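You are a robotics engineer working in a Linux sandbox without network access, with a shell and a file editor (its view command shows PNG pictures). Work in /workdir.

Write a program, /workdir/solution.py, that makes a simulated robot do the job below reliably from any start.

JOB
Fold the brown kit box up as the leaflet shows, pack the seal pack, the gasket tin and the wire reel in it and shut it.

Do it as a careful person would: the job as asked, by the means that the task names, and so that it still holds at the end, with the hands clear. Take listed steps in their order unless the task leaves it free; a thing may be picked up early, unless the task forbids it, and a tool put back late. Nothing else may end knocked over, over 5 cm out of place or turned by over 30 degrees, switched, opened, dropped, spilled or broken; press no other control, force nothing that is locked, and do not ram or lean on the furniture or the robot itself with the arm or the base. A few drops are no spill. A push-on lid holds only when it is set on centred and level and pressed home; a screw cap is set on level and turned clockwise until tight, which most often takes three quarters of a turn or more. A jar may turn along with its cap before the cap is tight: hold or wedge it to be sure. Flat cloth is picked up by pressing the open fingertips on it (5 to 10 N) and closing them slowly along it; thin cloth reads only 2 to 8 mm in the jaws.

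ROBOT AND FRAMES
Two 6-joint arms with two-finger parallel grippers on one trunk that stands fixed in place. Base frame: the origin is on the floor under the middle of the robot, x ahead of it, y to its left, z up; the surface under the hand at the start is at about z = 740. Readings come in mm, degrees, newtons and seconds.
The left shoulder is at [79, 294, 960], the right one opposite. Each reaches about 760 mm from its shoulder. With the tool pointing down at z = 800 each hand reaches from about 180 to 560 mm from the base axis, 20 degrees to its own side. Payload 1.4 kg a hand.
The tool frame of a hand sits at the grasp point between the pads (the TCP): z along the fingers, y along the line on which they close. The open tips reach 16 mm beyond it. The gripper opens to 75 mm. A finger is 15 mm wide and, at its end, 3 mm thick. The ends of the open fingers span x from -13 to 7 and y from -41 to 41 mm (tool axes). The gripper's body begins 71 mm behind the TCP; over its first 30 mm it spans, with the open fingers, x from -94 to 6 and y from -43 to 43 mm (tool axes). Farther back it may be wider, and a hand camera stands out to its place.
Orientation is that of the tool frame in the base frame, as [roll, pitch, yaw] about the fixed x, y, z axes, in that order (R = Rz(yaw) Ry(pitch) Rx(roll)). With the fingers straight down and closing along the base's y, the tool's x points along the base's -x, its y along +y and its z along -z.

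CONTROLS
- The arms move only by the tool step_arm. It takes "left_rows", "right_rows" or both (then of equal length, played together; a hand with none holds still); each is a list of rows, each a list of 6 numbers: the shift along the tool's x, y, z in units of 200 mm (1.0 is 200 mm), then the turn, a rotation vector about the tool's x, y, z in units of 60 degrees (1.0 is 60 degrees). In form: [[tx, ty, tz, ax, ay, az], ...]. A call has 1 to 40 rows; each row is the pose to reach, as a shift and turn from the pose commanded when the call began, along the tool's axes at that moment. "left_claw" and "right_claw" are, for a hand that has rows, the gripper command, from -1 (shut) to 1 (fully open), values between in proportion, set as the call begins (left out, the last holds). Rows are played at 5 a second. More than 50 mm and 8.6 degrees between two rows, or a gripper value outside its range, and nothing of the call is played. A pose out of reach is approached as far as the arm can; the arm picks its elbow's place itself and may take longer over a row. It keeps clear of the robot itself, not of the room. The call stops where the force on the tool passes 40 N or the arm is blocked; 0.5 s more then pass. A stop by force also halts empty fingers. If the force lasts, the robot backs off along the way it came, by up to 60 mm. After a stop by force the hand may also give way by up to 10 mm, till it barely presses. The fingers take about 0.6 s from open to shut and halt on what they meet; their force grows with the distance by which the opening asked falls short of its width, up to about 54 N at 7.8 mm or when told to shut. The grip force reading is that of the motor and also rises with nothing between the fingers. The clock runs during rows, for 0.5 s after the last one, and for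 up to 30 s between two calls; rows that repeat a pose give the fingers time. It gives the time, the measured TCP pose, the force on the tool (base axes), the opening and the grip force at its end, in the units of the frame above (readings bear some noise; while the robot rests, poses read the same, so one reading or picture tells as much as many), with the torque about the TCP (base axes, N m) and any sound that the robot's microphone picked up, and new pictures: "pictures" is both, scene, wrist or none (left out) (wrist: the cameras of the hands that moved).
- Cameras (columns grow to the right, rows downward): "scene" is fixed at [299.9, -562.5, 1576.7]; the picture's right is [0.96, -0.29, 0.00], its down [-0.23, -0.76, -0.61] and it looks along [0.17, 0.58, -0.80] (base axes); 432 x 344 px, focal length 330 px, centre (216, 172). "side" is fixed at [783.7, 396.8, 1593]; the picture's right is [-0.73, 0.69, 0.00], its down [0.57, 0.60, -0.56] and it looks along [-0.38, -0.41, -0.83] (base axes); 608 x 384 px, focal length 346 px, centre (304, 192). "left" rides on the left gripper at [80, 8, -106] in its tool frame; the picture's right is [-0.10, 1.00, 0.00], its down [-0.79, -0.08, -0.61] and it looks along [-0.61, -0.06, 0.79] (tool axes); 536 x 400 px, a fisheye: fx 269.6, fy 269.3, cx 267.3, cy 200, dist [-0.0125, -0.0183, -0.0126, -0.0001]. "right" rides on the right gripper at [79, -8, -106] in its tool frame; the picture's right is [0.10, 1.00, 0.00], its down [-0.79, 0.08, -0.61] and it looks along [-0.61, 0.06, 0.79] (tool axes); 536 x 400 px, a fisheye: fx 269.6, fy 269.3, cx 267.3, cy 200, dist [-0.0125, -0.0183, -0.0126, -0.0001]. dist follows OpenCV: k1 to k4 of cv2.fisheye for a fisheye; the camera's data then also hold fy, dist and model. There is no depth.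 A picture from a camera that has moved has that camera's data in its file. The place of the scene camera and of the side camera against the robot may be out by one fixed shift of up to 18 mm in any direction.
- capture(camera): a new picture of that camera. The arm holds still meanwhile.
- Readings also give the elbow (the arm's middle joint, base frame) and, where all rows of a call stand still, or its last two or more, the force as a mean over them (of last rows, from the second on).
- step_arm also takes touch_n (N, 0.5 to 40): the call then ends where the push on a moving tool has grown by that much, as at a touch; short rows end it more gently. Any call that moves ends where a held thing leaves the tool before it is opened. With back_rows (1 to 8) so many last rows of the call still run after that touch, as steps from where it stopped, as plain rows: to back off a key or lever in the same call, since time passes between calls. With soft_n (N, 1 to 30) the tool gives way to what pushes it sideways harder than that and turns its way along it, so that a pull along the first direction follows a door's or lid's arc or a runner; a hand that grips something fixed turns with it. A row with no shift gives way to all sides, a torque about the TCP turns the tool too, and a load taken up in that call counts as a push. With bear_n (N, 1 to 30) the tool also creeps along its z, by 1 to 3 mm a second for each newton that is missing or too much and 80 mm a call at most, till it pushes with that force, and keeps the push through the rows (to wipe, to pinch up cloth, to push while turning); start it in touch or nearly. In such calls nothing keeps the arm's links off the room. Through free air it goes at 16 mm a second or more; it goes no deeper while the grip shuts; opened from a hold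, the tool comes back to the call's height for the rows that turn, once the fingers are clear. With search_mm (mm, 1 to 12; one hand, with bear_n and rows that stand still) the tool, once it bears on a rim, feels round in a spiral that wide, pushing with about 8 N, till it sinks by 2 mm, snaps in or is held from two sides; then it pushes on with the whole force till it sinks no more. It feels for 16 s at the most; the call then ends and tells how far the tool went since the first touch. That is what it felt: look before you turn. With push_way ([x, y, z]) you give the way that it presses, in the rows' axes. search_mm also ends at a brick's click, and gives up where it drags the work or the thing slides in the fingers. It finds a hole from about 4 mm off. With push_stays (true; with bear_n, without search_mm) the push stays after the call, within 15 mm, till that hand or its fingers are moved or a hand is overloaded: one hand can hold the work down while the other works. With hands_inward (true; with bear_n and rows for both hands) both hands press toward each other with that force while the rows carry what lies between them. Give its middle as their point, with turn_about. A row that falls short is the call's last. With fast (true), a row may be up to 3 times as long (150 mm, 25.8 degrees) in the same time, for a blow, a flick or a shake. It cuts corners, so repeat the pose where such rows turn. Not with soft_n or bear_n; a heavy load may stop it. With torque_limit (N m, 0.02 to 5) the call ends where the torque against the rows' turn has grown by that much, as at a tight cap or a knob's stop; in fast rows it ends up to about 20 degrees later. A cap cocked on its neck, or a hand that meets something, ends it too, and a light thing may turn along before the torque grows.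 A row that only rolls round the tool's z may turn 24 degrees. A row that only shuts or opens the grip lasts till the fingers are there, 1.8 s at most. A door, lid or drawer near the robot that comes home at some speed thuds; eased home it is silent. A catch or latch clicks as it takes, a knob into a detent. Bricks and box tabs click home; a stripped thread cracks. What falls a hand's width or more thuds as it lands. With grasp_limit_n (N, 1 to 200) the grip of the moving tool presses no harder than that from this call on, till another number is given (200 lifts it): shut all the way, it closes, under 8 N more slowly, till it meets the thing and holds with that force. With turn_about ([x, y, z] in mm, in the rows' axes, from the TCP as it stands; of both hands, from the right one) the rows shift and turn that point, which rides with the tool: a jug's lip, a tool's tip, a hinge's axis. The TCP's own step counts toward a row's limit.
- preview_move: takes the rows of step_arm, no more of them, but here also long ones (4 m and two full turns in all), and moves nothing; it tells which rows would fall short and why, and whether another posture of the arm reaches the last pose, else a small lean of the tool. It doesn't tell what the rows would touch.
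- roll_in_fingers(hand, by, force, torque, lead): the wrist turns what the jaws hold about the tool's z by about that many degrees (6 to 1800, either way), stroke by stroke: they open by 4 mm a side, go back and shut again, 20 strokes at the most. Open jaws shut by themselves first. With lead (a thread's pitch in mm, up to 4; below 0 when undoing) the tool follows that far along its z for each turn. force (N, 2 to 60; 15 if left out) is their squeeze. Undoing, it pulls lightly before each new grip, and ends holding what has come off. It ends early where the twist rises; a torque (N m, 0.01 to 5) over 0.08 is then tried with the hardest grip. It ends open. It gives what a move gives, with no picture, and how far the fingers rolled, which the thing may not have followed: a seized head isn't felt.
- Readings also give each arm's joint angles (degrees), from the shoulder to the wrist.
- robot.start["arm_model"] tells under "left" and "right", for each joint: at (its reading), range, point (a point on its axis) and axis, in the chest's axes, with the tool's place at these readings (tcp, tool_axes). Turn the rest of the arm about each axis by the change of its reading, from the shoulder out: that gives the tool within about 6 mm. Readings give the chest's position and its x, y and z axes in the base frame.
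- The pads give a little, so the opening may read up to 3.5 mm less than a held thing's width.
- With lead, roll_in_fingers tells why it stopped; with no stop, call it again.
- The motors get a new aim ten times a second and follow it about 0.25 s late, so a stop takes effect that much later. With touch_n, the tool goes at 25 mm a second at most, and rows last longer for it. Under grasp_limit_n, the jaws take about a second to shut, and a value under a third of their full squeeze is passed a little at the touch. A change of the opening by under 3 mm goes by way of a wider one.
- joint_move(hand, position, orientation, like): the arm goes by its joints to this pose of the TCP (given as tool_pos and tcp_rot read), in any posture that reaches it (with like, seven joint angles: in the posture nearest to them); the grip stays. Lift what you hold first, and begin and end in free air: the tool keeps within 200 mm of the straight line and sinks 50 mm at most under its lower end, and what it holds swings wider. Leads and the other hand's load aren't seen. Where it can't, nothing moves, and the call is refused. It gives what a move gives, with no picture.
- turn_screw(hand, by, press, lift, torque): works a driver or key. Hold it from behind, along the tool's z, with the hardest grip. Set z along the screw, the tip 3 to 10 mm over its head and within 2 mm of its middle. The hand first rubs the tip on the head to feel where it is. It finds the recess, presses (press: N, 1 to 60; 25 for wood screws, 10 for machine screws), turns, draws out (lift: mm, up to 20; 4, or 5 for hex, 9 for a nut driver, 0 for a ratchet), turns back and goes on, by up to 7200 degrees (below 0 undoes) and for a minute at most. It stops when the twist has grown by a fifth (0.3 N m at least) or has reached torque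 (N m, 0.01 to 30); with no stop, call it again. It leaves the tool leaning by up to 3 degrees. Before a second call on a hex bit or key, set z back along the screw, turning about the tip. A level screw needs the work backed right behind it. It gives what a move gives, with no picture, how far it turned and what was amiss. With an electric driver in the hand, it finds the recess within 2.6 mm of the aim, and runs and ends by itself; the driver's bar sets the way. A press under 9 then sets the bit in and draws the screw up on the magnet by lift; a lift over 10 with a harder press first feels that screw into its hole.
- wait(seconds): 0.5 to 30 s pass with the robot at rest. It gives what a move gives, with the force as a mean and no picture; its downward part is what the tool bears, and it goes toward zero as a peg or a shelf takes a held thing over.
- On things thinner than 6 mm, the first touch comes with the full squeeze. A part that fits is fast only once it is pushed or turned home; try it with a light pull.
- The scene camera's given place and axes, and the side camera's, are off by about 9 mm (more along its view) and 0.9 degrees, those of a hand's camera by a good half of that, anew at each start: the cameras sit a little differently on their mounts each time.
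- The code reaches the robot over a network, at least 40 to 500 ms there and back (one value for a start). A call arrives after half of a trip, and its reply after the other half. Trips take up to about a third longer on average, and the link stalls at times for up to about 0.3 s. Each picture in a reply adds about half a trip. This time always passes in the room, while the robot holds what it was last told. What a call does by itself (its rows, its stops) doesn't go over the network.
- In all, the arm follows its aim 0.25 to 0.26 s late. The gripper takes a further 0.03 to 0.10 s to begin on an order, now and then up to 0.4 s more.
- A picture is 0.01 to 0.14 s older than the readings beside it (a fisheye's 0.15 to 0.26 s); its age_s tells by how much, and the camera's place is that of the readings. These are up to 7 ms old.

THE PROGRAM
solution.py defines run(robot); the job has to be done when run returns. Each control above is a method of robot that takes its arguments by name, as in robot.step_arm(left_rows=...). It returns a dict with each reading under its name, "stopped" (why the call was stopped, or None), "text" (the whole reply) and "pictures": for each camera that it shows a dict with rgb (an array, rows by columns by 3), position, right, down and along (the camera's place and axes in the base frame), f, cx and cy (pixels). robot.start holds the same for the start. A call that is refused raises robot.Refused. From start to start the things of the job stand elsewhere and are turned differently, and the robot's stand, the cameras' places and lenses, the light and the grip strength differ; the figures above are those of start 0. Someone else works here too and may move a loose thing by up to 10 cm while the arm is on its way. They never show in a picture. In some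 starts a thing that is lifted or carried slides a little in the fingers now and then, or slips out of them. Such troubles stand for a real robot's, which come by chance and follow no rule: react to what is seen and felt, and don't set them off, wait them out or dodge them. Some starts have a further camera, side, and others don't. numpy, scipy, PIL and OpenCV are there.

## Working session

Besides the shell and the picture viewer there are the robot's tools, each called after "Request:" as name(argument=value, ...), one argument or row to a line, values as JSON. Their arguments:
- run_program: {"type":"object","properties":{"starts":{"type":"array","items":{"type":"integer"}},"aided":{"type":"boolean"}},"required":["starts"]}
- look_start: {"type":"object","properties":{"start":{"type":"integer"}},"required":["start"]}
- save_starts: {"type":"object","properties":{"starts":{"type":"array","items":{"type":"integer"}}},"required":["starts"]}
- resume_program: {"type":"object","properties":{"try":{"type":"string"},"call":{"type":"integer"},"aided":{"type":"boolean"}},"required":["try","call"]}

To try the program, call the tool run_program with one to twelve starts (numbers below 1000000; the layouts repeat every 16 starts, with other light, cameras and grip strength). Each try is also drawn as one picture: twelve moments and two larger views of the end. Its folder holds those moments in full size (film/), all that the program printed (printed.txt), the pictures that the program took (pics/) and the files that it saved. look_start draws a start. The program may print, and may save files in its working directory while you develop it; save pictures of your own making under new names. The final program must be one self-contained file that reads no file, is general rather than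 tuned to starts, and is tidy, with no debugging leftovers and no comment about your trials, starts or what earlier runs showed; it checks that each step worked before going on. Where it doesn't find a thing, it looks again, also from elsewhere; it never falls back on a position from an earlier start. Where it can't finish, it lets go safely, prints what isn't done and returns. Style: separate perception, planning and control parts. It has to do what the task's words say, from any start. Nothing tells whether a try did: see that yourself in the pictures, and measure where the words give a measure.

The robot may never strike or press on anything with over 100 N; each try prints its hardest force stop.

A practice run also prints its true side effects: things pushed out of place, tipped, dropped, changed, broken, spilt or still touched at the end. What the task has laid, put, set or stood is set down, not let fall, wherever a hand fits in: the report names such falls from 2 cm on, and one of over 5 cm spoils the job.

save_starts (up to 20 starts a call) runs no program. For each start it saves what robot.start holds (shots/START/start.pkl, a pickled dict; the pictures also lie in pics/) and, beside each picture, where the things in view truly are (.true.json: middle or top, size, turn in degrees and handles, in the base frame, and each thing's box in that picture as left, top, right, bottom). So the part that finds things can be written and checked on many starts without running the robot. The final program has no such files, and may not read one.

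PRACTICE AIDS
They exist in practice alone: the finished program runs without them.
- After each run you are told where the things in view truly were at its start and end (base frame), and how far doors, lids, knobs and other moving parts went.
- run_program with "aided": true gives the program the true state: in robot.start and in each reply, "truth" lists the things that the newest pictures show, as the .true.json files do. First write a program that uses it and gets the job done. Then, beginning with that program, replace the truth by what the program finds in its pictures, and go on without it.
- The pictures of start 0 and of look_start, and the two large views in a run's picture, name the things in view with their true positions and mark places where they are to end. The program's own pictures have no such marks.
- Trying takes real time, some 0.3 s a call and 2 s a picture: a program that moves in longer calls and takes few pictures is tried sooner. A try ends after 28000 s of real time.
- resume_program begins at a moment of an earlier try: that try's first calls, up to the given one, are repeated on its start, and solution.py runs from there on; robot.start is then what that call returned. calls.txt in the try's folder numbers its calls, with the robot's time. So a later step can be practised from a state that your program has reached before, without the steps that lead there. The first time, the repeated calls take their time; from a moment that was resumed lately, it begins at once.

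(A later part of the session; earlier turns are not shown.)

```bash
cd /workdir; cat src/35_flat.py src/40_plan.py src/60_arms.py dev/rig.py dev/lib.py dev/mk.py dev/e.py dev/pics.py
```

```text
HALF=[(0,-323.5),(64,-323.5),(77,-283.5),None,(82,-275.8),(121.7,-260.7),(121.7,-183.5),(112.5,-164.7),(103.5,-151.9),(94.7,-143.6),(84,-138.2),
      None,(89,-135.5),(123,-135.5),(133.3,-114),(133.3,-78),None,(135.5,-78),(135.5,78),None,(133.5,78),(133.5,117.5),(123,137.3),(89,137.3),None,(83.5,137),(80.5,184.5),(65,184.5),None,(64,187.3),(30,187.3),None,(29,184.5),(0,184.5)]
def outline(step=6):
    P=[];N=[]
    for a,b in zip(HALF[:-1],HALF[1:]):
        if a is None or b is None: continue
        a=np.array(a,float); b=np.array(b,float); L=np.linalg.norm(b-a)
        d=(b-a)/L; n=np.array([d[1],-d[0]])
        for t in np.linspace(3,L-3,max(2,int(L/step))):
            for m in (1,-1): P.append((a+d*t)*[m,1]); N.append(n*[m,1])
    return np.c_[np.array(P),np.full(len(P),3.)],np.c_[np.array(N),np.zeros(len(P))]
def flat_edges(cam,pose,reach):
    P,N=outline()
    im=cam.rgb; ch=im[...,0]-im[...,2]; lum=im.mean(-1)
    uv=cam.project(P,pose); T=np.cross(N,Z); t=cam.project(P+T,pose)-uv; t/=np.linalg.norm(t,axis=1)[:,None]+1e-9
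    n=np.c_[t[:,1],-t[:,0]]; n*=np.sign(((cam.project(P+N,pose)-uv)*n).sum(1))[:,None]
    s=np.arange(-reach-4,reach+4.01,.5); pts=uv[:,None]+s[None,:,None]*n[:,None]
    prof=sum(sample(ch,pts+k*t[:,None]) for k in (-1.5,0,1.5))/3; L=sample(lum,pts)
    g=-gaussian_filter1d(prof,2,axis=1,order=1); g[:,:8]=0; g[:,-9:]=0
    i=g.argmax(1).clip(8,len(s)-10); r=np.arange(len(P)); a,b,c=g[r,i-1],g[r,i],g[r,i+1]
    off=s[i]+.5*np.clip(.5*(a-c)/(a-2*b+c-1e-6),-1,1)
    ok=(b>3)&(L[r,i+8]>.7*L[r,i-8])&(prof[r,i-8]-prof[r,i+8]>20)&cam.sees(uv)
    return P[ok],(uv+off[:,None]*n)[ok],n[ok]
def fit_flat(cam,pose):
    for reach in (30,20,12,8,4,3,3):
        P,e,n=flat_edges(cam,pose,reach)
        if len(P)<30: return None
        f=lambda d: np.r_[((cam.project(P,pose@small_pose(d))-e)*n).sum(1),d[:3]/10,d[3:]/3]
        r=least_squares(f,np.zeros(6),loss='cauchy',f_scale=reach/4); pose=pose@small_pose(r.x)
    good=np.abs(r.fun[:-6])<1.2
    if good.sum()<50 or good.mean()<.75: return None
    return pose,P[good],e[good],n[good]
def calibrate(kins,views,blank):
    """views: (hand, posture, cam). blank: x,y,yaw"""
    data=[]
    for h,post,cam in views:
        f=fit_flat(cam,table_pose(*blank).inverse()@kins[h].camera_pose(post))
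        if f is None: print('bad view',h); continue
        pose,P,e,n=f
        g=lambda d: ((cam.project(P,pose@small_pose(d))-e)*n).sum(1)
        J=np.array([(g(d*.01)-g(d*0))/.01 for d in np.eye(6)]).T
        cov=np.linalg.inv(J.T@J/1.2**2+np.eye(6)*1e-3)
        A=np.zeros((6,6)); A[:3,:3]=np.eye(3)*.4; A[3:,3:]=np.eye(3)*.08
        data.append((h,post,pose,np.linalg.cholesky(np.linalg.inv(cov+A@A)).T))
    n=len(Kinematics.SPREAD)
    def f(y):
        B=table_pose(*(blank+y[-3:]*[20,20,5])).inverse(); E={h:y[i*n:i*n+n]*Kinematics.SPREAD for i,h in enumerate(HANDS)}; out=[y]
        for h,post,pose,W in data:
            d=pose.inverse()@B@kins[h].camera_pose(post,E[h]); out.append(W@np.r_[d.p,to_rotvec(d.R)])
        return np.concatenate(out)
    r=least_squares(f,np.zeros(2*n+3),loss='soft_l1',f_scale=2,max_nfev=15)
    for i,h in enumerate(HANDS): kins[h].errors=r.x[i*n:i*n+n]*Kinematics.SPREAD
    print('calib',len(data),'rms',np.sqrt(np.mean(r.fun[2*n+3:]**2)).round(2))
    return blank+r.x[-3:]*[20,20,5]

# ---------------------------------------------------------------- planning: free paths

def hand_spheres(opening):
    """Spheres (x, y, z, radius) in the tool frame that cover a hand."""
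    spheres = [(x, y, -86, 19) for x in (-79, -44, -9) for y in (-28, 0, 28)]
    spheres += [(-44, 0, z, 31) for z in (-118, -145, -175)]
    spheres += [(x, 0, -122, 9) for x in (0, 20, 40, 60)] + [(83, 0, -117, 20)]
    for sign in (-1, 1):
        spheres += [(x, sign * (opening / 2 + 12), -64, 13) for x in (-84, -64, -44, -24, -4)]
        for height, radius in ((3, 3), (10, 4), (20, 5), (32, 6), (46, 8), (60, 9)):
            for x in np.linspace(6 - radius, min(6 - radius, radius - 0.87 * height), 1 + height // 15):
                spheres.append((x, sign * (opening / 2 + 0.8 * radius), 16 - height, radius))
    return np.array(spheres, float)


def distance_to_block(points, low, high):
    outside = np.maximum(np.maximum(low - points, points - high), 0)
    return np.sqrt((outside * outside).sum(-1))


class Router:
    """Finds joint paths on which the arms keep clear of each other, their stand, the table and the box."""

    STAND = (vec(-100, -415, 830), vec(202, 415, 896))
    MARGIN = 14

    def __init__(self, kinematics):
        self.kinematics = kinematics
        self.blocks = []

    def avoid_box(self, pose, angles):
        self.blocks = []
        for name, panel in PANELS.items():
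            low, high = panel.outline.min(0) - (0, 0, CARD / 2), panel.outline.max(0) + (0, 0, CARD / 2)
            self.blocks.append(((pose @ panel_pose(name, angles)).inverse(), low, high))

    def rest(self, hand):
        """Joints that hold a hand up on its own side."""
        y = 250 if hand == "left" else -250
        return self.kinematics[hand].solve(Pose((370, y, 930), tool_axes((0.25, 0, -1), -X)))[0]

    def body(self, hand, joints, spheres):
        kinematics = self.kinematics[hand]
        read, points, axes = kinematics.chain(joints)
        true = kinematics.true_pose(joints)
        points = points + true.p - read.p
        wrist = true((-44, 0, -166))
        motor = axes[4] * np.sign(axes[4] @ (points[4] - wrist))
        arm = [wrist + motor * 45, wrist + motor * 68] + [points[3] + (points[2] - points[3]) * k / 7 for k in range(8)]
        return np.vstack([true(spheres[:, :3]), arm]), np.r_[spheres[:, 3], 35, 35, 44, [37] * 7]

    def room(self, body):
        """Clearance of an arm from the table, the stand and the box."""
        centres, radii = body
        gaps = [centres[:, 2] - TABLE_Z - CARD, distance_to_block(centres, *self.STAND)]
        gaps += [distance_to_block(frame(centres), low, high) for frame, low, high in self.blocks]
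        return (np.min(gaps, 0) - radii).min()

    @staticmethod
    def apart(a, b):
        return (np.linalg.norm(a[0][:, None] - b[0], axis=-1) - a[1][:, None] - b[1]).min()

    def raised(self, hand, joints, height):
        """Joints with the tool this much higher, leaning outwards where the wrist needs it."""
        kinematics = self.kinematics[hand]
        tool, _, axes = kinematics.chain(joints)
        for lean in (0, 10, 20, 30):
            higher, miss = kinematics.solve(Pose(tool.p + height * Z, turn(axes[3], -lean) @ tool.R), joints)
            if miss < 1:
                break
        return higher

    def route(self, hand, start, goal, height, by_rest=False):
        """Joint angles in steps of at most 5 degrees."""
        stops = [start, goal]
        if height:
            tops = [self.kinematics[hand].chain(q)[0].p[2] for q in stops]
            stops[1:1] = [self.raised(hand, q, max(0, min(tops) + height - top)) for q, top in zip(stops, tops)]
        if by_rest:
            stops.insert(len(stops) // 2, self.rest(hand))
        path = [start]
        for a, b in zip(stops, stops[1:]):
            steps = max(math.ceil((np.abs(b - a) * (1.3, 1.3, 1.3, 1, 1, 0.7)).max() / 5), 1)
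            path += [a + (b - a) * k / steps for k in range(1, steps + 1)]
        return path

    def plan(self, now, goals, openings):
        """Equally long joint paths for both arms; an arm without a goal stays."""
        spheres = {hand: hand_spheres(openings[hand]) for hand in HANDS}
        routes = {}
        for hand in HANDS:
            options = [(0, False), (50, False), (110, False), (180, False), (80, True), (180, True)]
            paths = (self.route(hand, now[hand], goals[hand], *o) for o in options) if hand in goals else [[now[hand]]]
            scored = []
            for path in paths:
                bodies = [self.body(hand, joints, spheres[hand]) for joints in path]
                rooms = [self.room(body) for body in bodies]
                scored.append((min(rooms) - min(self.MARGIN, rooms[0], rooms[-1]), path, bodies))
            best = max(score for score, _, _ in scored)
            routes[hand] = [(path, bodies) for score, path, bodies in scored if score >= min(best, -1)]
        choices = []
        for left, left_bodies in routes["left"]:
            for right, right_bodies in routes["right"]:
                steps, gap = self.interleave(left_bodies, right_bodies)
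                plan = {"left": [left[i] for i, _ in steps], "right": [right[j] for _, j in steps]}
                choices.append((min(gap, -1), -len(steps), plan))
                if gap >= -1:
                    break
            if choices[-1][0] >= -1:
                break
        return max(choices, key=lambda choice: choice[:2])[2]

    def interleave(self, left, right):
        """Steps through two paths, one arm waiting for the other where needed, and the clearance that is missing."""
        gaps = np.array([[self.apart(a, b) for b in right] for a in left])
        gaps -= min(2 * self.MARGIN, gaps[0, 0], gaps[-1, -1])
        cost = np.full((len(left) + 1, len(right) + 1), np.inf)
        cost[0, 0] = 0
        for i in range(len(left)):
            for j in range(len(right)):
                cost[i + 1, j + 1] = 1 + min(gaps[i, j], 0) ** 2 + min(cost[i, j], cost[i, j + 1], cost[i + 1, j])
        steps = [(len(left) - 1, len(right) - 1)]
        while steps[0] != (0, 0):
            i, j = steps[0]
            steps.insert(0, min([(i - 1, j - 1), (i - 1, j), (i, j - 1)], key=lambda s: cost[s[0] + 1, s[1] + 1]))
        return steps, min(gaps[step] for step in steps)


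# ---------------------------------------------------------------- control: the arms

class Arms:
    """Moves the tools along true poses, and tells where they are and what the cameras see."""

    def __init__(self, robot):
        self.robot = robot
        self.readings = robot.start
        self.kinematics = {hand: Kinematics(robot.start, hand) for hand in HANDS}
        self.router = Router(self.kinematics)
        self.commanded = {hand: self.read(hand) for hand in HANDS}
        self.heard = ""
        for hand, kinematics in self.kinematics.items():
            kinematics.mount = self.read(hand).inverse() @ Camera(robot.start["pictures"][hand]).pose
            kinematics.tool_in_camera = kinematics.mount.inverse()

    def call(self, control, **arguments):
        reply = getattr(self.robot, control)(**arguments)
        if "left_tool_pos" in reply:
            self.readings = reply
        self.heard += reply["text"]
        return reply

    def read(self, hand):
        axes = Rotation.from_euler("xyz", self.readings[hand + "_tcp_rot"], degrees=True).as_matrix()
        return Pose(self.readings[hand + "_tool_pos"], axes)

    def joints(self, hand):
        kinematics = self.kinematics[hand]
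        return kinematics.solve(self.read(hand), np.array(self.readings[hand + "_joint angles"])[kinematics.used])[0]

    def tool(self, hand):
        return self.kinematics[hand].true_pose(self.joints(hand))

    def opening(self, hand):
        return self.readings[hand + "_gripper_width"]

    def wait(self, seconds):
        self.call("wait", seconds=seconds)

    def look(self, name):
        picture = self.call("capture", camera=name)["pictures"][name]
        if name not in HANDS:
            return Camera(picture)
        kinematics = self.kinematics[name]
        return Camera(picture, kinematics.camera_pose(kinematics.posture(self.joints(name))))

    def follow(self, paths, openings=None, step=30, hold=0, **options):
        """Straight moves through lists of poses, both hands in time with each other; False if cut short."""
        length = max(len(path) for path in paths.values())
        commands = {}
        for hand, path in paths.items():
            kinematics, joints = self.kinematics[hand], self.joints(hand)
            commands[hand] = []
            for pose in path:
                joints = kinematics.joints_for(pose, joints)
                commands[hand].append(kinematics.pushing(joints, pose))
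            commands[hand] = commands[hand] or [self.commanded[hand]]
            commands[hand] += commands[hand][-1:] * (max(length, 1) - len(commands[hand]))
        return self.play(commands, openings or {}, step, hold, options)

    def travel(self, goals, openings=None, hold=1):
        """Brings hands to poses (None: to rest) along free paths."""
        openings = openings or {}
        now = {hand: self.joints(hand) for hand in HANDS}
        goals = {hand: self.router.rest(hand) if pose is None else self.kinematics[hand].joints_for(pose)
                 for hand, pose in goals.items()}
        widest = {hand: max(self.opening(hand), openings.get(hand, 0)) for hand in HANDS}
        plan = self.router.plan(now, goals, widest)
        commands = {hand: [self.kinematics[hand].chain(joints)[0] for joints in plan[hand][1:]] for hand in goals}
        return self.play(commands, openings, 48, hold, {})

    def play(self, commands, openings, step, hold, options):
        rows = {hand: [] for hand in commands}
        last = {hand: self.commanded[hand] for hand in commands}
        for poses in zip(*commands.values()):
            poses = dict(zip(commands, poses))
            count = max(math.ceil(max(np.divide(last[hand].gap(poses[hand]), (step, 8.4)))) for hand in poses) or 1
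            for hand in poses:
                rows[hand] += [last[hand].towards(poses[hand], (k + 1) / count) for k in range(count)]
            last = poses
        rows = {hand: path + path[-1:] * hold for hand, path in rows.items()}
        for first in range(0, len(next(iter(rows.values()))), 40):
            arguments = dict(options)
            for hand, path in rows.items():
                moves = [self.commanded[hand].inverse() @ pose for pose in path[first:first + 40]]
                arguments[hand + "_rows"] = [np.r_[m.p / 200, to_rotvec(m.R) / 60].tolist() for m in moves]
                if hand in openings:
                    arguments[hand + "_claw"] = float(np.clip(openings[hand] / 37.5 - 1, -1, 1))
            reply = self.call("step_arm", **arguments)
            short = [hand for hand in rows if reply["stopped"] or f"{hand} hand out of reach" in reply["text"]]
            for hand, path in rows.items():
                self.commanded[hand] = self.read(hand) if hand in short else path[first:first + 40][-1]
            if short:
                return False
        return True



import pickle, time, base64, io, sys
np.set_printoptions(precision=1, suppress=True, linewidth=170)
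TN={'right side':'near side','left side':'far side','right front ear':'near front ear','left front ear':'far front ear','right back ear':'near back ear','left back ear':'far back ear','front wall':'front wall','wall top':'wall top','inner wall':'inner wall','back wall':'back wall','lid':'lid','lid flap':'flap','right lid wing':'near wing','left lid wing':'far wing'}
AB=dict(zip(TN.values(),'nS fS nFE fFE nBE fBE FW WT IW BW LID FL nW fW'.split()))
class _P(pickle.Pickler):
    def persistent_id(s,o): return ('cls',o.__name__) if isinstance(o,type) and globals().get(o.__name__) is o and o.__module__==__name__ else None
class _U(pickle.Unpickler):
    def persistent_load(s,p): return globals()[p[1]]
def enc(v):
    if isinstance(v,Pose): return ('POSE',v.p,v.R)
    if isinstance(v,Kinematics): return ('KIN',{k:enc(x) for k,x in v.__dict__.items()})
    if isinstance(v,dict): return {k:enc(x) for k,x in v.items() if k!='pictures'}
    return v
def dec(v):
    if isinstance(v,tuple) and v and isinstance(v[0],str):
        if v[0]=='POSE': return Pose(v[1],v[2])
        if v[0]=='KIN': k=Kinematics.__new__(Kinematics); k.__dict__=dec(v[1]); return k
    if isinstance(v,dict): return {k:dec(x) for k,x in v.items()}
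    return v
class Rig(Arms):
    def __init__(s,robot):
        s.truth={}; s.calls=0; s.log=[]; s.ang={}; s.note(robot.start); Arms.__init__(s,robot)
    def save(s,name):
        pickle.dump(enc({k:v for k,v in s.__dict__.items() if k not in('robot','log','router','heard')}),open(f'state_{name}.pkl','wb')); print('saved',name,'at call',s.calls)
    @classmethod
    def load(c,robot,blob):
        s=c.__new__(c); d=dec(pickle.loads(base64.b64decode(blob)))
        if 'kin' in d:
            d['kinematics']={h:dec(('KIN',v)) for h,v in d.pop('kin').items()}; d['commanded']=d.pop('cmd'); d['readings']=d.pop('last'); d['ang']={}
        s.__dict__=d; s.robot=robot; s.log=[]; s.heard=''; s.router=Router(s.kinematics); s.router.avoid_box(s.box,s.ang)
        return s
    def note(s,rep):
        for t in rep.get('truth') or []:
            s.truth[t['name']]=dict(t,call=s.calls)
            if t['name'][14:] in TN: s.ang[TN[t['name'][14:]]]=t['now']
    def call(s,control,**kw):
        s.calls+=1; rep=Arms.call(s,control,**kw); s.note(rep)
        if control!='capture':
            extra=[l[:150] for l in rep['text'].split('\n') if not l.startswith(('left_','right_','chest','clock','left joints','right joints','stops so far','hardest press'))]
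            if extra: print('  #',s.calls,extra)
        else:
            c=kw['camera']; s.log.append(dict(call=s.calls,cam=c,pic=rep['pictures'][c],tools={h:enc(s.tool(h)) for h in HANDS},w={h:s.opening(h) for h in HANDS},pose=enc(s.kinematics[c].camera_pose(s.kinematics[c].posture(s.joints(c)))) if c in HANDS else None,truth=dict(s.truth),ang=dict(s.ang),box=enc(getattr(s,'box',None))))
        return rep
    def dump(s): pickle.dump(s.log,open('log.pkl','wb'))
    def st(s,h,pt=(3,0,16)):
        T=s.box.inverse()@s.tool(h)
        return f"{h[0]} tip{T(pt)} F{s.box.R.T@np.array(s.readings[h+'_contact_force'])}"
    def angles(s):
        b=s.truth['brown kit box']; out=[]
        for k,v in TN.items():
            t=s.truth.get('brown kit box '+k)
            if t and abs(t['now'])>1.4 and (t['call']>=s.peeked and abs(t['now']-getattr(s,'shown',{}).get(v,0))>.9): out.append(f"{AB[v]}={t['now']:.0f}"); s.shown=dict(getattr(s,'shown',{}),**{v:t['now']})
        return ' '.join(out)+f" box{b['centre'][0]:.0f},{b['centre'][1]:.0f},{b['yaw']%360-180:.0f}"+(f" t{b['tilt']}" if b['tilt'] else '')
    def peek(s,label='',cams=('side',)):
        s.peeked=s.calls+1
        for c in cams: s.look(c)
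        print(f'[{s.calls}]',label,s.angles()); s.router.avoid_box(s.box,s.ang)
def at(g,tip,along,side,pt=(3,0,16),F=None):
    R=tool_axes(along,side); T=g.box@Pose(np.array(tip,float)-R@np.array(pt,float),R)
    return T if F is None else Push(T,g.box.R@np.array(F,float))
def tbox(g):
    b=g.truth['brown kit box']; return table_pose(b['centre'][0],b['centre'][1],b['yaw']%360-180)
def truth_bw(g):
    t=g.truth.get('brown kit box lid')
    b=g.truth.get('brown kit box back wall')
    if not t or (b and b['call']>=t['call']): return
    c=tbox(g).inverse()(t['centre']); g.ang['back wall']=min(np.arange(-5,100,.5),key=lambda b: np.linalg.norm(panel_pose('lid',{'back wall':b,'lid':t['now']})((0,-207,1.5))-c))
def held(g,h):
    print('grip',g.opening(h),end=' ')
    if g.opening(h)<1: g.dump(); raise SystemExit('missed')
def retruth(g): g.box=g.off@tbox(g); truth_bw(g); g.router.avoid_box(g.box,g.ang)
def setoff(g): g.off=g.box@tbox(g).inverse()
import glob
for f in sorted(glob.glob('/workdir/src/*.py'))+['/workdir/dev/rig.py','/workdir/dev/audit.py']: exec(compile(open(f).read(),f,'exec'))
def start(i): return pickle.load(open(f'/workdir/shots/{i}/start.pkl','rb'))
KIN={h:Kinematics(start(12),h) for h in HANDS}; BOX=table_pose(430,20,0)
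def chk(label,states,n=4,skip=(),box=None):
    B=box or BOX
    print(label,worst([audit(KIN,B,{h:(B@T,w) for h,(T,w) in st.items()},ang,skip) for st,ang in states],n))
def chk2(label,states,n=4,skip=()):
    print(label,worst([audit(KIN,BOX@B,{h:(BOX@T,w) for h,(T,w) in st.items()},ang,skip) for st,ang,B in states],n))
RT=Router(KIN)
def G(tip,along,cam,F=(0,0,0),pt=TIP): return Push(grip(tip,along,cam,pt),F)
def arm(h,T,w,B,q=None):
    k=KIN[h]; P=Push(B@T,B.R@T.force,T.point); q=k.joints_for(P,q); qc=q+k.strain(q,P); sp=hand_spheres(w)
    return q,RT.body(h,q,sp),RT.body(h,qc,sp)
def apart(L,R,B=BOX,wl=0,wr=0):
    a=arm('left',L,wl,B); b=arm('right',R,wr,B); return round(RT.apart(a[1],b[1])),round(RT.apart(a[2],b[2]))
def room(h,T,w,B,ang=None,fingers=False):
    q,b,bc=arm(h,T,w,B); RT.blocks=[]
    if ang is not None: RT.avoid_box(B,ang)
    sp=hand_spheres(w); keep=np.r_[(sp[:,2]<-50)|fingers,np.ones(10,bool)]
    stand=(distance_to_block(bc[0],*RT.STAND)-bc[1]).min()
    return round(RT.room((b[0][keep],b[1][keep]))),round(stand),round((B@T).gap(KIN[h].chain(q)[0])[1])
import json
def truth(i):
    T={}
    for f in glob.glob(f'/workdir/shots/{i}/**/*.true.json',recursive=True):
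        d=json.load(open(f)); d=d if isinstance(d,list) else d['things']
        for t in d: T[t['name']]=t
    return T
def show(ims,cols,name='a'):
    from PIL import Image
    ims=[Image.fromarray(np.clip(i if i.ndim==3 else np.dstack([i]*3),0,255).astype(np.uint8)) for i in ims]
    W=max(i.width for i in ims); H=max(i.height for i in ims); M=Image.new('RGB',(W*cols,H*((len(ims)+cols-1)//cols)))
    for k,im in enumerate(ims): M.paste(im,(k%cols*W,k//cols*H))
    M.save(f'/workdir/v/{name}.png')
def log(run): return pickle.load(open(glob.glob(f'/workdir/runs/{run}_*/log.pkl')[0],'rb'))
import sys,glob,base64
# mk.py exp.py [state.pkl]
s=''.join(open(f).read() for f in sorted(glob.glob('/workdir/src/*.py')))+open('/workdir/dev/rig.py').read()+open('/workdir/dev/man.py').read()
if len(sys.argv)>2: s+='\nSTATE=%r\n'%base64.b64encode(open(sys.argv[2],'rb').read())
open('/workdir/solution.py','w').write(s+open(sys.argv[1]).read())
def run(robot):
    g=Rig.load(robot,STATE); retruth(g)
    tuck3(g)
    g.dump()
import sys,pickle,glob
from PIL import Image
# pics.py run cols scale call... (call numbers as printed by the rig)
L={e['call']:e for e in pickle.load(open(glob.glob(f'/workdir/runs/{sys.argv[1]}_*/log.pkl')[0],'rb'))}
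cols,sc=int(sys.argv[2]),float(sys.argv[3]); ims=[]
for c in sys.argv[4:]:
    c,*crop=c.split(':'); im=Image.fromarray(L[int(c)]['pic']['rgb']); k=sc
    if L[int(c)]['cam']=='side' and not crop: crop=['150,110,450,340']; k=sc*1.78
    if crop: im=im.crop(tuple(map(int,crop[0].split(','))))
    ims.append(im.resize((int(im.width*k),int(im.height*k)),Image.LANCZOS))
W=max(i.width for i in ims); H=max(i.height for i in ims)
M=Image.new('RGB',(W*cols,H*((len(ims)+cols-1)//cols)))
for i,im in enumerate(ims): M.paste(im,((i%cols)*W,(i//cols)*H))
M.save('/workdir/v/a.png')
```

```bash
cd /workdir; cat dev/man.py
```

```text
def tip(g,h,pt=TIP): return (g.box.inverse()@g.tool(h))(pt)
class Hold:
    def __init__(s,g,h,p,along,cam,N=16): s.__dict__.update(locals()); s.p=vec(p[0],p[1],3)
    def pose(s,dz=0,F=None): return at(s.g,s.p+dz*Z,s.along,s.cam,TIP,F)
    def press(s,fu=0,fv=0): return s.pose(0,(fu,fv,-s.N))
    def down(s): return [s.pose(0),s.press()]
    def up(s,dz=30):
        s.p[:2]=tip(s.g,s.h)[:2]; return [s.pose(0),s.pose(dz)]
HU=-20
def handle(g,t,push=0,bend=0,F=0):
    """pinch on the flap, lid at angle t"""
    d=vec(0,-cos(t),sin(t)); e=vec(0,-cos(t+bend),sin(t+bend))
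    return at(g,vec(HU,-130.5,1.5)+153*d+14*e,-e+.1*X,(-1,0,0),TIP,-push*d+F*np.cross(d,X))
def lift_lid(g):
    H=Hold(g,'left',(0,-10),(.08,-.33,-1),(0,1,0),18); pt=(3,-38,16); F=7
    R=lambda v,z,F=None,tilt=10: at(g,(0,v,z),(0.1,sin(tilt),-cos(tilt)),(-1,0,0),pt,F)
    g.travel({'left':H.pose(25),'right':R(-332,20)},{'right':75,'left':0})
    g.follow({'left':H.down(),'right':[R(-329,0),R(-328,0,(0,0,-3))]},step=6,hold=1)
    g.follow({'right':[R(-324,0,(0,F,-3))],'left':[H.press(0,-F*.4)]},step=8,hold=1); print(g.st('right',pt))
    def arc(t,f=F,n=1.):
        r=242-t*t/200
        return R(-81.5-r*cos(t),r*sin(t),(0,f*cos(t)+n*sin(t),n*cos(t)-f*sin(t)))
    g.follow({'right':[arc(3)]},step=5); print(g.st('right',pt))
    g.follow({'right':[arc(8),arc(14),arc(20),arc(28),arc(36,5),arc(40,4.5)]},step=10); print(g.st('right',pt),end=' '); g.peek()
    g.follow({'right':[arc(30,3,0),R(-338,70,None,30),R(-335,6,None,45)],'left':[H.press()]},step=25); g.peek('off')
    g.follow({'right':[R(-305,6,None,45),R(-290,50,None,45),handle(g,57)]},step=20); print(g.st('right'),end=' '); g.peek()
    g.follow({'right':[handle(g,57)]},{'right':1.5},hold=4); print(g.opening('right'),g.readings['right_gripper_force'])
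    g.follow({'right':[handle(g,t,3,0,1) for t in (65,75,90)]},step=25); print(g.st('right'),end=' '); g.peek()
    return H
def stick(g,s,a,lean,F=0):
    R=turn(Y,s*a); c=vec(s*86.5,0,1.5); p=c+R@(vec(HU,-130.5,168.5)-c)
    return at(g,p,(sin(lean),0,-cos(lean)),(-1,0,0),TIP,np.cross(Y,unit(p-c)*[1,0,1])*s*F)
def roll_sides(g,H):
    g.follow({'left':H.up()},step=12)
    for s,lean in ((1,14),(-1,38)):
        H=Hold(g,'left',(s*110,15),(.1,-.55,-1),(0,1,0),18)
        g.travel({'left':H.pose(25)}); g.follow({'left':H.down()},step=8)
        g.follow({'right':[stick(g,s,a,lean,2.5) for a in (8,16,24,32,40,48)]},step=15); g.wait(4); print(g.st('right'),end=' '); g.peek('roll')
        g.follow({'right':[stick(g,s,36,lean),stick(g,s,24,lean,-1)]},step=30); g.peek('rest')
        g.follow({'left':H.up(45)},step=12)
        g.follow({'right':[stick(g,s,12,lean+12*s),stick(g,s,0,lean+24*s)]},step=30); g.peek('back',('side','right'))
    H=Hold(g,'left',(0,20),(.08,-.5,-1),(0,1,0),14)
    g.travel({'left':H.pose(25)}); g.follow({'left':H.down()},step=8)
    g.follow({'right':[handle(g,t,0,max(0,50-t)) for t in (75,60,45,30,15,5,-2)]},step=30); g.wait(2); print(g.st('right'),end=' '); g.peek('down')
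    g.follow({'right':[handle(g,t,0,b) for t,b in ((12,30),)]},{'right':40},hold=2)
    g.follow({'right':[handle(g,12,0,30)@Pose((0,0,-50))]}); g.follow({'left':H.up()},step=12); g.peek('free',('side','scene'))
def sweep_side(g,s,top=160,w=50,v=35):
    lu=.1 if s>0 else .15; lv=.6; pt=(6,s*w/2,16)
    def S(p,F=None): return at(g,p,(lu,-lv,-1),(-lu if s>0 else 0,lv,0),pt,F)
    H0=vec(s*86.5,v,1.5); d=lambda t: vec(s*cos(t),0,sin(t)); n=lambda t: vec(-s*sin(t),0,cos(t))
    up=unit(vec(-lu,lv,1))
    def P(t):
        if t<=90: return S(H0+49*d(t)-1.5*n(t)-14*up, vec(-s*np.interp(t,(22,45,90),(6,4,3)),0,np.interp(t,(22,60,90),(1.5,1,0))))
        return S(H0+37*d(t)-2*n(t)-vec(0,7,0),3.5*n(t))
    H=Hold(g,'right',(-55 if s>0 else 20,-20),(.1,.62,-1),(-1,0,0),20)
    g.travel({'left':S(vec(s*142,v-8,45)),'right':H.pose(25)},{'left':w,'right':0})
    g.follow({'right':H.down(),'left':[S(vec(s*142,v-8,5))]},step=10,hold=1)
    g.follow({'left':[P(22)],'right':[H.press(s*2)]},step=8); print(g.st('left',pt))
    g.follow({'left':[P(t) for t in (30,40,52,65,78,90)]},step=8); print(g.st('left',pt),end=' '); g.peek()
    g.follow({'right':[H.press(s*1.5)]})
    steer(g,'left',[(P(t),g.box.R@np.column_stack([n(t),d(t),Y])) for t in (95,105,115,125,135,145,153,top)],vec(4,0,0),True)
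    g.wait(5); print(g.st('left',pt),end=' '); g.peek()
    g.follow({'left':[S(H0+37*d(t)-5*n(t)) for t in (150,130,110)]+[S(vec(s*100,v,45)),S(vec(s*100,v+20,80))]},step=20)
    g.follow({'right':H.up(40)},step=12); g.peek('free',('side','left')); retruth(g)

def steer(g,h,stops,f,show=False,most=12):
    k=g.kinematics[h]
    for pose,frame in stops:
        for _ in range(3):
            g.follow({h:[Push(pose,frame@f)]},step=8)
            err=pose(TIP)-g.tool(h)(TIP)
            if show: g.look('side'); print('  f',f,'e',frame.T@err,round(g.ang['far side']),round(g.ang['near side']))
            f=f+.6*frame.T@k.force_for(g.joints(h),err); f*=min(1,most/np.linalg.norm(f))
            if np.linalg.norm(err)<6: break
    return f
def ear_grip(s,t,a,sd=86):
    if s>0: r,cam,lean=44,t,np.interp(a,(0,90,140),(.35,.3,.15))
    else: r,cam,lean=27,-t,np.interp(a,(0,90,140),(.1,-.05,-.1))
    R=tool_axes((-s,-t*lean,0),(0,cam,0)); p=vec(s*(86.5+22),t*(78.2+r),1.5)
    return panel_pose(ear(s,t),{side(s):sd,ear(s,t):a})@Pose(p-R@TIP,R)
def fold_ears(g,t,top=150,which=(1,-1)):
    h,o=('left','right') if t>0 else ('right','left')
    H=Hold(g,o,(0,-t*102),(.1,t*.5,-1),(-1,0,0),14)
    for k,s in enumerate(which):
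        P=lambda a,dz=0: g.box@ear_grip(s,t,a).shifted(dz*Z); a0=0 if s>0 else 14
        g.travel({h:P(a0,45),o:H.pose(25)} if k==0 else {h:P(a0,45)},{h:45,o:0})
        g.follow({o:H.down() if k==0 else [],h:[P(a0)]},step=15)
        g.follow({h:[P(a0)]},{h:0},hold=3); g.peek('pinch'); print(g.opening(h))
        g.follow({h:[P(a) for a in (30,50,70,90)]},step=15); g.peek('90')
        g.follow({h:[P(a) for a in (110,125,top)]},step=12); g.wait(5); g.peek('top'); print(g.st(h),g.box.inverse()(P(top)(TIP)))
        g.follow({h:[P(a) for a in (120,100,85)]},step=20); g.follow({h:[P(85)]},{h:30},hold=1); g.follow({h:[P(85,50)]}); g.peek('free')
    g.follow({o:H.up(60)},step=15); g.peek('',('side',h))
def tip_box(g,top=36):
    H=Hold(g,'left',(0,110),(.08,-.6,-1),(-1,0,0),18)
    def P(a,dz=0,F=0):
        R=turn(X,-a); c=vec(0,81.5,1.5); p=c+R@(vec(-89,-35,28)-c)+dz*Z
        return at(g,p,turn(X,-a*.2)@vec(.1,.2,-1),(0,-1,0),TIP,F*R@Z)
    g.travel({'left':H.pose(25),'right':P(0,45)},{'left':0,'right':40})
    g.follow({'left':H.down(),'right':[P(0)]},step=10)
    g.follow({'right':[P(0)]},{'right':1.5},hold=4); print(g.opening('right'))
    g.follow({'right':[P(a,0,1.5) for a in (5,12,20,28,top)]},step=12); g.wait(4); print(g.st('right'),end=' '); g.peek('top')
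    g.follow({'right':[P(a) for a in (24,12)]+[P(0,0,-2)]},step=15); g.peek('down')
    g.follow({'right':[P(0)]},{'right':40},hold=2); g.follow({'right':[P(0,50)]}); g.peek('open')
    g.follow({'left':H.up(50)},step=12); g.peek('free',('side','left')); retruth(g)
def front_up(g):
    H=Hold(g,'right',(-20,-25),(.1,.6,-1),(-1,0,0),20); w=50; pt=(3,w/2,16); o=vec(0,0,0)
    L=lambda v,z,F=None,tilt=10: at(g,o+(0,v,z),(0.1,-sin(tilt),-cos(tilt)),(-1,0,0),pt,F)
    g.travel({'right':H.pose(60),'left':L(200,40,None,30)},{'left':w,'right':0})
    g.follow({'right':[H.pose(10)]})
    g.follow({'right':H.down(),'left':[L(198,3,None,35)]},step=6,hold=1); g.peek('in')
    def S(t,r,f): return L(81.5+r*cos(t)+2*sin(t),1.5+r*sin(t)-2*cos(t),(0,-f*sin(t),f*cos(t)),np.interp(t,(0,60,90),(40,40,20)))
    g.follow({'left':[L(172,3,(0,-1,0),40),S(20,86,1.5),S(45,86,1.5),S(70,86,1.8),S(88,86,2)]},step=12); print(g.st('left',pt),end=' '); g.peek()
    def O(a):
        d=vec(0,cos(a),sin(a)); n=vec(0,-sin(a),cos(a)); p=vec(0,81.5,50.4)+(38*d)-3*n
        return L(p[1],p[2],None,20),g.box.R@np.column_stack([n,d,X])
    for a in (110,130,150,170,190):
        f=steer(g,'left',[O(a)],vec(3.5,0,0) if a==110 else f,most=7); print(f,g.st('left',pt),end=' '); g.peek()
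    g.wait(4)
    g.follow({'left':[O(a)[0] for a in (160,130,100)]+[L(135,100,None,20),L(150,130,None,20)]},step=20); g.peek('free',('side','left'))
    return H
def roll_in(g):
    H=Hold(g,'right',(-20,-35),(.1,.62,-1),(-1,0,0),20); w=52; pt=(3,-w/2,16)
    L=lambda v,z,tilt,F=None: at(g,(0,v,z),(0.1,-sin(tilt),-cos(tilt)),(-1,0,0),pt,F and (0,)+F)
    g.travel({'right':H.pose(25),'left':L(130,80,28)},{'left':w,'right':0})
    g.follow({'right':H.down()},step=8)
    g.follow({'left':[L(108,84,28,(-1,0)),L(80,88,26,(-1.5,0)),L(52,82,22,(-2,-1))]},step=12); print(g.st('left',pt),end=' '); g.peek()
    g.follow({'left':[L(*k) for k in ((41,68,14,(-2,-4)),(37,53,6,(-.5,-5)),(36,40,0,(0,-5)),(38,26,0,(1,-5)))]},step=6,hold=1); print(g.st('left',pt),end=' '); g.peek()
    C=lambda v,z,F=None: at(g,(0,v,z),(.1,0,-1),(-1,0,0),TIP,F)
    g.follow({'left':[C(78,24)]},{'left':0},step=2,hold=6,grasp_limit_n=20); print(g.st('left'),g.opening('left'),end=' '); g.peek('shut')
    g.follow({'left':[C(78,24)]},{'left':0},hold=3,grasp_limit_n=200); print(g.st('left'),g.opening('left'),end=' '); g.peek('hard')
    g.follow({'left':[C(78,24)]},{'left':0},hold=3,grasp_limit_n=12); print(g.st('left'),g.opening('left'),end=' '); g.peek('soft')
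    for f in (10,18,26):
        g.follow({'left':[C(78,20,(0,0,-f))]},step=5,hold=1); print(g.st('left'),g.opening('left'),end=' '); g.peek(f)
    g.follow({'left':[C(78,18)]},{'left':30},hold=2,grasp_limit_n=200); g.follow({'left':[C(78,80)]}); g.peek('free',('side','left'))
    return H
def LA(bw,lid,fl=0,**k): return {'back wall':bw,'lid':lid,'flap':fl,**k}
def flap_grip(g,bw,lid,fl,back=0,u=-20,F=None):
    R=tool_axes((.1,1,0),(-1,0,0)); T=g.box@panel_pose('flap',LA(bw,lid,fl))@Pose(vec(u,-298-back,1.5)-R@TIP,R)
    return T if F is None else Push(T,g.box.R@vec(*F))
def wing_grip(g,s,a,A,lam=10,r=30,back=0):
    R=tool_axes((-s*sin(lam),cos(lam),0),(-s,0,0)); p=vec(s*(82+r),-248-back,1.5)
    return g.box@panel_pose(wing(s),dict(A,**{wing(s):a}))@Pose(p-R@TIP,R)
def redo_ears(g,top=157):
    t=-1; h='right'
    for s in (1,-1):
        P=lambda a,dz=0: g.box@ear_grip(s,t,a,89).shifted(dz*Z); a0=77
        g.travel({h:P(a0,45)},{h:30}); g.follow({h:[P(a0)]},step=15); g.follow({h:[P(a0)]},{h:0},hold=3)
        g.follow({h:[P(a) for a in (90,110,125,140,top)]},step=12); g.wait(5); g.peek('top')
        g.follow({h:[P(a) for a in (130,110,90)]},step=20); g.follow({h:[P(90)]},{h:30},hold=1); g.follow({h:[P(90,50)]}); g.peek('free')
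def back_up(g):
    P=lambda *a,**k: flap_grip(g,*a,**k); h='right'
    g.travel({h:P(0,14,25,45)},{h:40}); g.follow({h:[P(0,14,25)]},step=15); g.follow({h:[P(0,14,25)]},{h:1.5},hold=3); print(g.opening(h))
    g.follow({h:[P(15,14,20),P(30,14,10),P(45,14,5),P(60,14,0),P(75,14,0),P(90,14,-8)]},step=20); g.wait(4); g.peek('up')
    g.follow({h:[P(70,14,0),P(55,14,0)]},step=20); g.follow({h:[P(55,14,0)]},{h:40},hold=1); g.follow({h:[P(55,14,0,45)]}); g.peek('free',('side','right'))
def fold_wings(g):
    h='right'
    for s,a0,top,lam in ((-1,25,155,10),(1,0,145,10)):
        A=LA(g.ang['back wall'],g.ang['lid']); P=lambda a,back=0: wing_grip(g,s,a,A,lam,back=back)
        g.travel({h:P(a0/2,50)},{h:45}); g.follow({h:[P(a0/2)]},step=15); g.follow({h:[P(a0)]},{h:0},hold=3); print(g.opening(h),end=' '); g.peek('pinch')
        g.follow({h:[P(a) for a in (40,55,70,90)]},step=15); g.peek('90')
        g.follow({h:[P(a) for a in (110,125,top)]},step=12); g.wait(5); print(g.st(h),g.box.inverse()(P(top)(TIP)),end=' '); g.peek('top')
        g.follow({h:[P(a) for a in (120,100,85)]},step=20); g.follow({h:[P(85)]},{h:30},hold=1); g.follow({h:[P(85,60)]}); g.peek('free',('side','right'))
def fold_flap(g,top=135):
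    P=lambda *a,**k: flap_grip(g,*a,u=-44,**k); h='right'; b,l=g.ang['back wall'],g.ang['lid']
    g.travel({h:P(b,l,0,45)},{h:45}); g.follow({h:[P(b,l,0)]},step=15); g.follow({h:[P(b,l,0)]},{h:0},hold=3); held(g,h)
    g.follow({h:[P(b*.7,l*.8,20),P(b*.4,l*.6,45),P(0,8,70),P(0,3,90,F=(0,0,-1)),P(0,0,110,F=(0,0,-2)),P(0,0,top,F=(0,0,-2))]},step=20); g.wait(4); print(g.st(h),end=' '); g.peek('top')
    g.follow({h:[P(0,3,110),P(0,8,85)]},step=20); g.follow({h:[P(0,8,85)]},{h:30},hold=1); g.follow({h:[P(0,8,85,50)]}); g.peek('free',('side','right'))
def lid_point(g,bw,lid,tilt,F=None,r=130,gap=0):
    Q=panel_pose('lid',LA(bw,lid)); T=at(g,Q((0,-130.5-r,-1-gap)),(.1,sin(tilt),-cos(tilt)),(-1,0,0),(3,2,16))
    return T if F is None else Push(T,g.box.R@(Q.R@Z*F[0]+Y*F[1]))
def raise_back(g):
    h='right'; P=lambda *a,**k: lid_point(g,*a,**k)
    T=lambda v,z,tilt=48: at(g,(0,v,z),(.1,sin(tilt),-cos(tilt)),(-1,0,0))
    g.travel({h:T(-305,25)},{h:0}); g.follow({h:[T(-300,6),T(-275,6)]},step=10)
    g.follow({h:[P(b,l,48,(.8,0),r=r) for b,l,r in ((5,10,142),(20,12,140),(45,14,135),(70,16,130),(88,20,130))]},step=20); g.wait(4); print(g.st(h),end=' '); g.peek('up')
    g.follow({h:[P(70,16,48),P(45,14,48),P(40,10,48,gap=20)]},step=20); g.peek('rest',('side','right'))
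def squeeze_flap(g,w=16,hold=3):
    h='right'; A=LA(g.ang['back wall'],g.ang['lid']); Q=g.box@panel_pose('lid',A)
    def P(beta,w,a=34,back=0):
        R=tool_axes((.2,cos(beta),sin(beta)),(-1,0,0)); p=vec(-20,-283.5+a,-1)-back*R[:,2]
        return Q@Pose(p-R@vec(3,-w/2,16),R)
    g.travel({h:P(36,66,back=45)},{h:75}); g.follow({h:[P(36,66)]},step=15); g.peek('in',('side','right'))
    for beta,ww,a in ((33,52,34),(25,42,36),(15,30,40),(3,w,44)):
        g.follow({h:[P(beta,ww,a)]},{h:ww},step=4); print(g.opening(h),end=' '); g.peek(ww)
    g.wait(hold)
    g.follow({h:[P(15,40,40),P(33,66)]},{h:75},step=15); g.follow({h:[P(36,66,back=50)]}); g.peek('free',('side','right'))
def shut(g):
    h='right'; w=42; cams=('side','right')
    P=lambda v,z,t,F=None: at(g,(0,v,z),(.15,sin(t),-cos(t)),(-1,0,0),(3,-w/2,16),F and (0,)+F)
    g.follow({h:[P(-300,80,72),P(-290,38,72),P(-215,36,72)]},{h:w}); g.peek()
    for v,z,F in ((-150,34,(1,0)),(-118,33,(2,-.5)),(-100,33,(3.5,-1)),(-83,33,(5,-1.5))):
        g.follow({h:[P(v,z,72,F)]},step=10); print(g.st(h,(3,-w/2,16)),end=' '); g.peek(v,cams); retruth(g)
    g.save('c')
    for t in (62,54,46,38,30,23):
        g.follow({h:[P(-83,33,t,(5,-4))]},step=8); print(g.st(h,(3,-w/2,16)),end=' '); g.peek(t,cams)
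    g.follow({h:[P(-83,31,20,(4,-9))]},step=8); g.wait(5); g.peek('press',cams)
    g.follow({h:[P(-85,33,20),P(-100,90,20)]},step=12); g.peek('off',cams)
    for k in range(3): g.wait(10); g.peek('wait',cams)
def wing_jaws(g,s,A,beta,w,a,back=0,v=-247):
    i=vec(-s,0,0); e=i*cos(beta)+Z*sin(beta); m=-i*sin(beta)+Z*cos(beta); gam=0 if s>0 else 15
    R=tool_axes(Y*cos(gam)+e*sin(gam)+(s<0)*.42*sin(beta)*m,s*e); p=vec(s*82,v,0)+a*i+w/2*m-back*Y
    return g.box@panel_pose('lid',A)@Pose(p-R@vec(6 if s>0 else -9,0,16),R)
def squeeze_wing(g,s,w=15,hold=3):
    h='right'; A=LA(g.ang['back wall'],g.ang['lid']); P=lambda *a,**k: wing_jaws(g,s,A,*a,**k)
    g.travel({h:P(38,72,36,back=95)},{h:75}); g.follow({h:[P(38,72,36)]},step=15); g.peek('in',('side','right'))
    for beta,ww,a in ((33,52,32),(25,42,33),(15,30,35),(5,w,37)):
        g.follow({h:[P(beta,ww,a)]},{h:ww},step=4); print(g.opening(h),end=' '); g.peek(ww,('side','right'))
    g.wait(hold)
    g.follow({h:[P(15,40,36),P(36,72,36)]},{h:75},step=15); g.follow({h:[P(38,72,36,back=95)]}); g.peek('free',('side','right'))
def ease_sides(g):
    T=lambda u,z,F=None: at(g,(u,-25,z),(.1,.5,-1),(-1,0,0),TIP,F)
    g.travel({'right':T(50,90)},{'right':0}); g.follow({'right':[T(50,38),T(72,38,(1,0,0)),T(76,38,(4,0,0))]},step=10,hold=3)
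    g.follow({'right':[T(50,41),T(-60,41),T(-82,38,(-1,0,0)),T(-84,38,(-4,0,0))]},step=10,hold=3)
    g.follow({'right':[T(-50,41),T(-50,100)]}); g.peek('free'); retruth(g)
def fold_flap2(g,top=115):
    P=lambda *a,**k: flap_grip(g,*a,u=-44,**k); h='right'; b,l=g.ang['back wall'],g.ang['lid']
    g.travel({h:P(b,l,0,45)},{h:45}); g.follow({h:[P(b,l,0)]},step=15); g.follow({h:[P(b,l,0)]},{h:0},hold=3); held(g,h)
    g.follow({h:[P(b,l,25),P(10,16,55),P(8,14,80),P(8,14,top),P(8,14,85),P(10,18,60)]},step=20); print(g.st(h),end=' ')
    g.follow({h:[P(10,18,60)]},{h:30},hold=1); g.follow({h:[P(10,18,60,50)]}); g.peek('free',('side','right'))
def back_wall_up(g):
    h='right'; cams=('side','right')
    P=lambda v,z,t,w,F=None: at(g,(0,v,z),(.15,sin(t),-cos(t)),(-1,0,0),(3,-w/2,16),F and (0,)+F)
    w=42
    g.travel({h:P(-300,45,76,0)},{h:0}); g.follow({h:[P(-280,26,76,0),P(-205,24,76,0)]}); g.follow({h:[P(-205,24,76,w)]},{h:w},step=7)
    g.follow({h:[P(v,z,t,w,F) for v,z,t,F in ((-150,26,76,(1,0)),(-122,28,75,(2,-.5)),(-101,31,74,(3.5,-1)),(-83,33,72,(5,-1.5)))]},step=10); print(g.st(h,(3,-w/2,16)),end=' '); g.peek('up')
    for t in (62,54,50):
        g.follow({h:[P(-83,33,t,w,(5,-4))]},step=8); print(g.st(h,(3,-w/2,16)),end=' '); g.peek(t); retruth(g)
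    g.wait(5)
def tuck(g):
    w=42; cams=('side','left')
    P=lambda t,F,v=-84: at(g,(0,v,32),(.15,sin(t),-cos(t)),(-1,0,0),(3,-w/2,16),(0,)+F)
    L=lambda v,z,ww,F=None,t=65: at(g,(0,v,z),(.15,-sin(t),-cos(t)),(-1,0,0),(3,ww/2,16),F and (0,)+F)
    st=lambda ww: print(g.st('left',(3,-ww/2,16)),g.st('right',(3,-w/2,16)),end=' ')
    g.follow({'right':[P(50,(0,-3.5))]},step=8)
    H=Hold(g,'left',(0,86),(.08,-.55,-1),(-1,0,0),14); H.p[2]=0
    g.follow({'left':[H.pose(0),H.pose(10).shifted(15*Y),L(140,64,0)]},step=25)
    g.follow({'left':[L(140,64,63),L(140,64,63),L(110,64,63)]},{'left':63},step=15,hold=1); g.peek('ready',cams)
    for v,z,ww,f,t in ((110,31,63,.5,48),(100,32,55,3.5,47),(91,33,48,4.5,46),(83,34,42,6,45),(83,34,34,6,42),(83,34,24,6,38)):
        g.follow({'left':[L(v,z,ww,(-f,0))],'right':[P(t,(f,-3.5))]},{'left':ww},step=6); st(ww); g.peek(v,('left',))
    g.save('d')
    g.follow({'left':[L(88,34,24,(-1,0))],'right':[P(28,(1,-7))]},step=5); g.peek('down',cams)
    g.follow({'left':[L(88,34,24,(-1,0))],'right':[P(20,(1,-9))]},step=5); g.wait(3); g.peek('down',cams)
    g.follow({'left':[L(100,40,24),L(130,60,24)],'right':[P(20,(0,-7)),P(20,(0,-7))]},step=10); g.peek('left off',cams)
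    g.follow({'right':[P(20,(0,0),-87),P(20,(0,0),-92).shifted(30*Z),P(20,(0,0),-120).shifted(90*Z)]},step=10); g.peek('off',cams)
    g.wait(10); g.peek('wait',cams+('right',))
def tuck2(g):
    w=42; cams=('side','left'); pt=(3,-3,16)
    P=lambda t,F,v=-84: at(g,(0,v,32),(.15,sin(t),-cos(t)),(-1,0,0),(3,-w/2,16),(0,)+F)
    L=lambda v,z,F=None,t=18: at(g,(0,v,z),(.1,-sin(t),-cos(t)),(-1,0,0),pt,F and (0,)+F)
    st=lambda: print(g.st('left',pt),g.st('right',(3,-w/2,16)),end=' ')
    g.follow({'right':[P(47,(0,-3.5))]},step=8)
    H=Hold(g,'left',(0,86),(.08,-.55,-1),(-1,0,0),14); H.p[2]=0
    g.follow({'left':[H.pose(0),H.pose(10).shifted(15*Y),L(115,58)]},step=25,hold=1); g.peek('ready',cams)
    for v,f,t,n in ((92,2,47,3.5),(80,4,47,3.5),(70,4,47,3.5),(65,4.5,46,4)):
        g.follow({'left':[L(v,58,(-f,0))],'right':[P(t,(f,-n))]},step=8); st(); g.peek(v,('left',))
    g.save('d')
    for v,z,f,t,n in ((67,55,4,40,7),(69,54,3,33,10),(76,56,1,26,10)):
        g.follow({'left':[L(v,z,(-f,0))],'right':[P(t,(f,-n))]},step=8); st(); g.peek(v,('left',))
    g.follow({'left':[L(95,65),L(95,100)],'right':[P(22,(0,-10))]},step=12); g.peek('left off',cams); retruth(g)
    g.follow({'left':[L(50,95),L(50,55),L(50,52,(0,-5))]},step=12); st(); g.peek('pressed',cams)
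    g.follow({'right':[P(22,(0,0),-87),P(22,(0,0),-92).shifted(30*Z),P(22,(0,0),-120).shifted(90*Z)]},step=12)
    g.follow({'left':[L(50,52),L(50,90)]},step=12); g.peek('off',cams)
    g.wait(15); g.peek('wait',cams+('right',))
def tuck3(g):
    cams=('side','left'); pt=(3,-3,16)
    def P(e,w,F,v=-83):
        t=e+math.degrees(math.asin((1.5+18.4*cos(e))/(w+3)))
        return Push(at(g,(0,v,32),(.15*cos(t)+.05,sin(t),-cos(t)),(-1,0,0),(3,-w/2,16)),g.box.R@vec(0,*F),vec(3,w/2,16))
    L=lambda v,z,F=None,t=17: at(g,(0,v,z),(.1,-sin(t),-cos(t)),(-1,0,0),pt,F and (0,)+F)
    def st():
        w=g.opening('right'); lo,up=tip(g,'right',(3,-w/2,16)),tip(g,'right',(3,w/2+2,16)); l=tip(g,'left',pt)
        print('L',l,'R',lo,'gap %.0f eps %.0f'%(l[1]-lo[1],math.degrees(math.atan2(up[2]-52,up[1]-lo[1]-1.5))),vec(*g.readings['right_contact_force'])[1:],end=' ')
    for w in (52,62,72): g.follow({'right':[P(22,w,(2,-2))]},{'right':w},step=12)
    g.follow({'right':[P(20,w,(0,-1.5))]},step=8,hold=1); st(); g.peek('wide',cams)
    H=Hold(g,'left',(0,86),(.08,-.55,-1),(-1,0,0),14); H.p[2]=0
    g.follow({'left':[H.pose(0),H.pose(10).shifted(15*Y),L(115,58)]},step=25,hold=1); st(); g.peek('ready',('left',))
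    for v,f,n in ((85,2.5,2),(67,3,3)):
        g.follow({'left':[L(v,57,(-f,0))],'right':[P(20,w,(f-.5,-n))]},step=6); st(); g.peek(v,('left',))
    g.save('d')
    for v,f,e,n in ((67,3,15,7),(68,3,11,11),(72,2,6,12)):
        g.follow({'left':[L(v,57,(-f,0))],'right':[P(e,w,(f-.5,-n))]},step=4); st(); g.peek(v,('left',))
    g.follow({'left':[L(90,62),L(100,80)],'right':[P(3,w,(0,-10))]},step=12); st(); g.peek('left off',cams); retruth(g)
    g.follow({'right':[P(0,w,(0,-10))]},step=6,hold=3); st(); g.peek('pressed',cams)
    g.follow({'right':[P(0,w,(0,0),-86),P(0,w,(0,0),-92).shifted(30*Z),P(0,w,(0,0),-120).shifted(90*Z)]},step=12); g.peek('off',cams)
    g.wait(15); g.peek('wait',cams+('right',))
```

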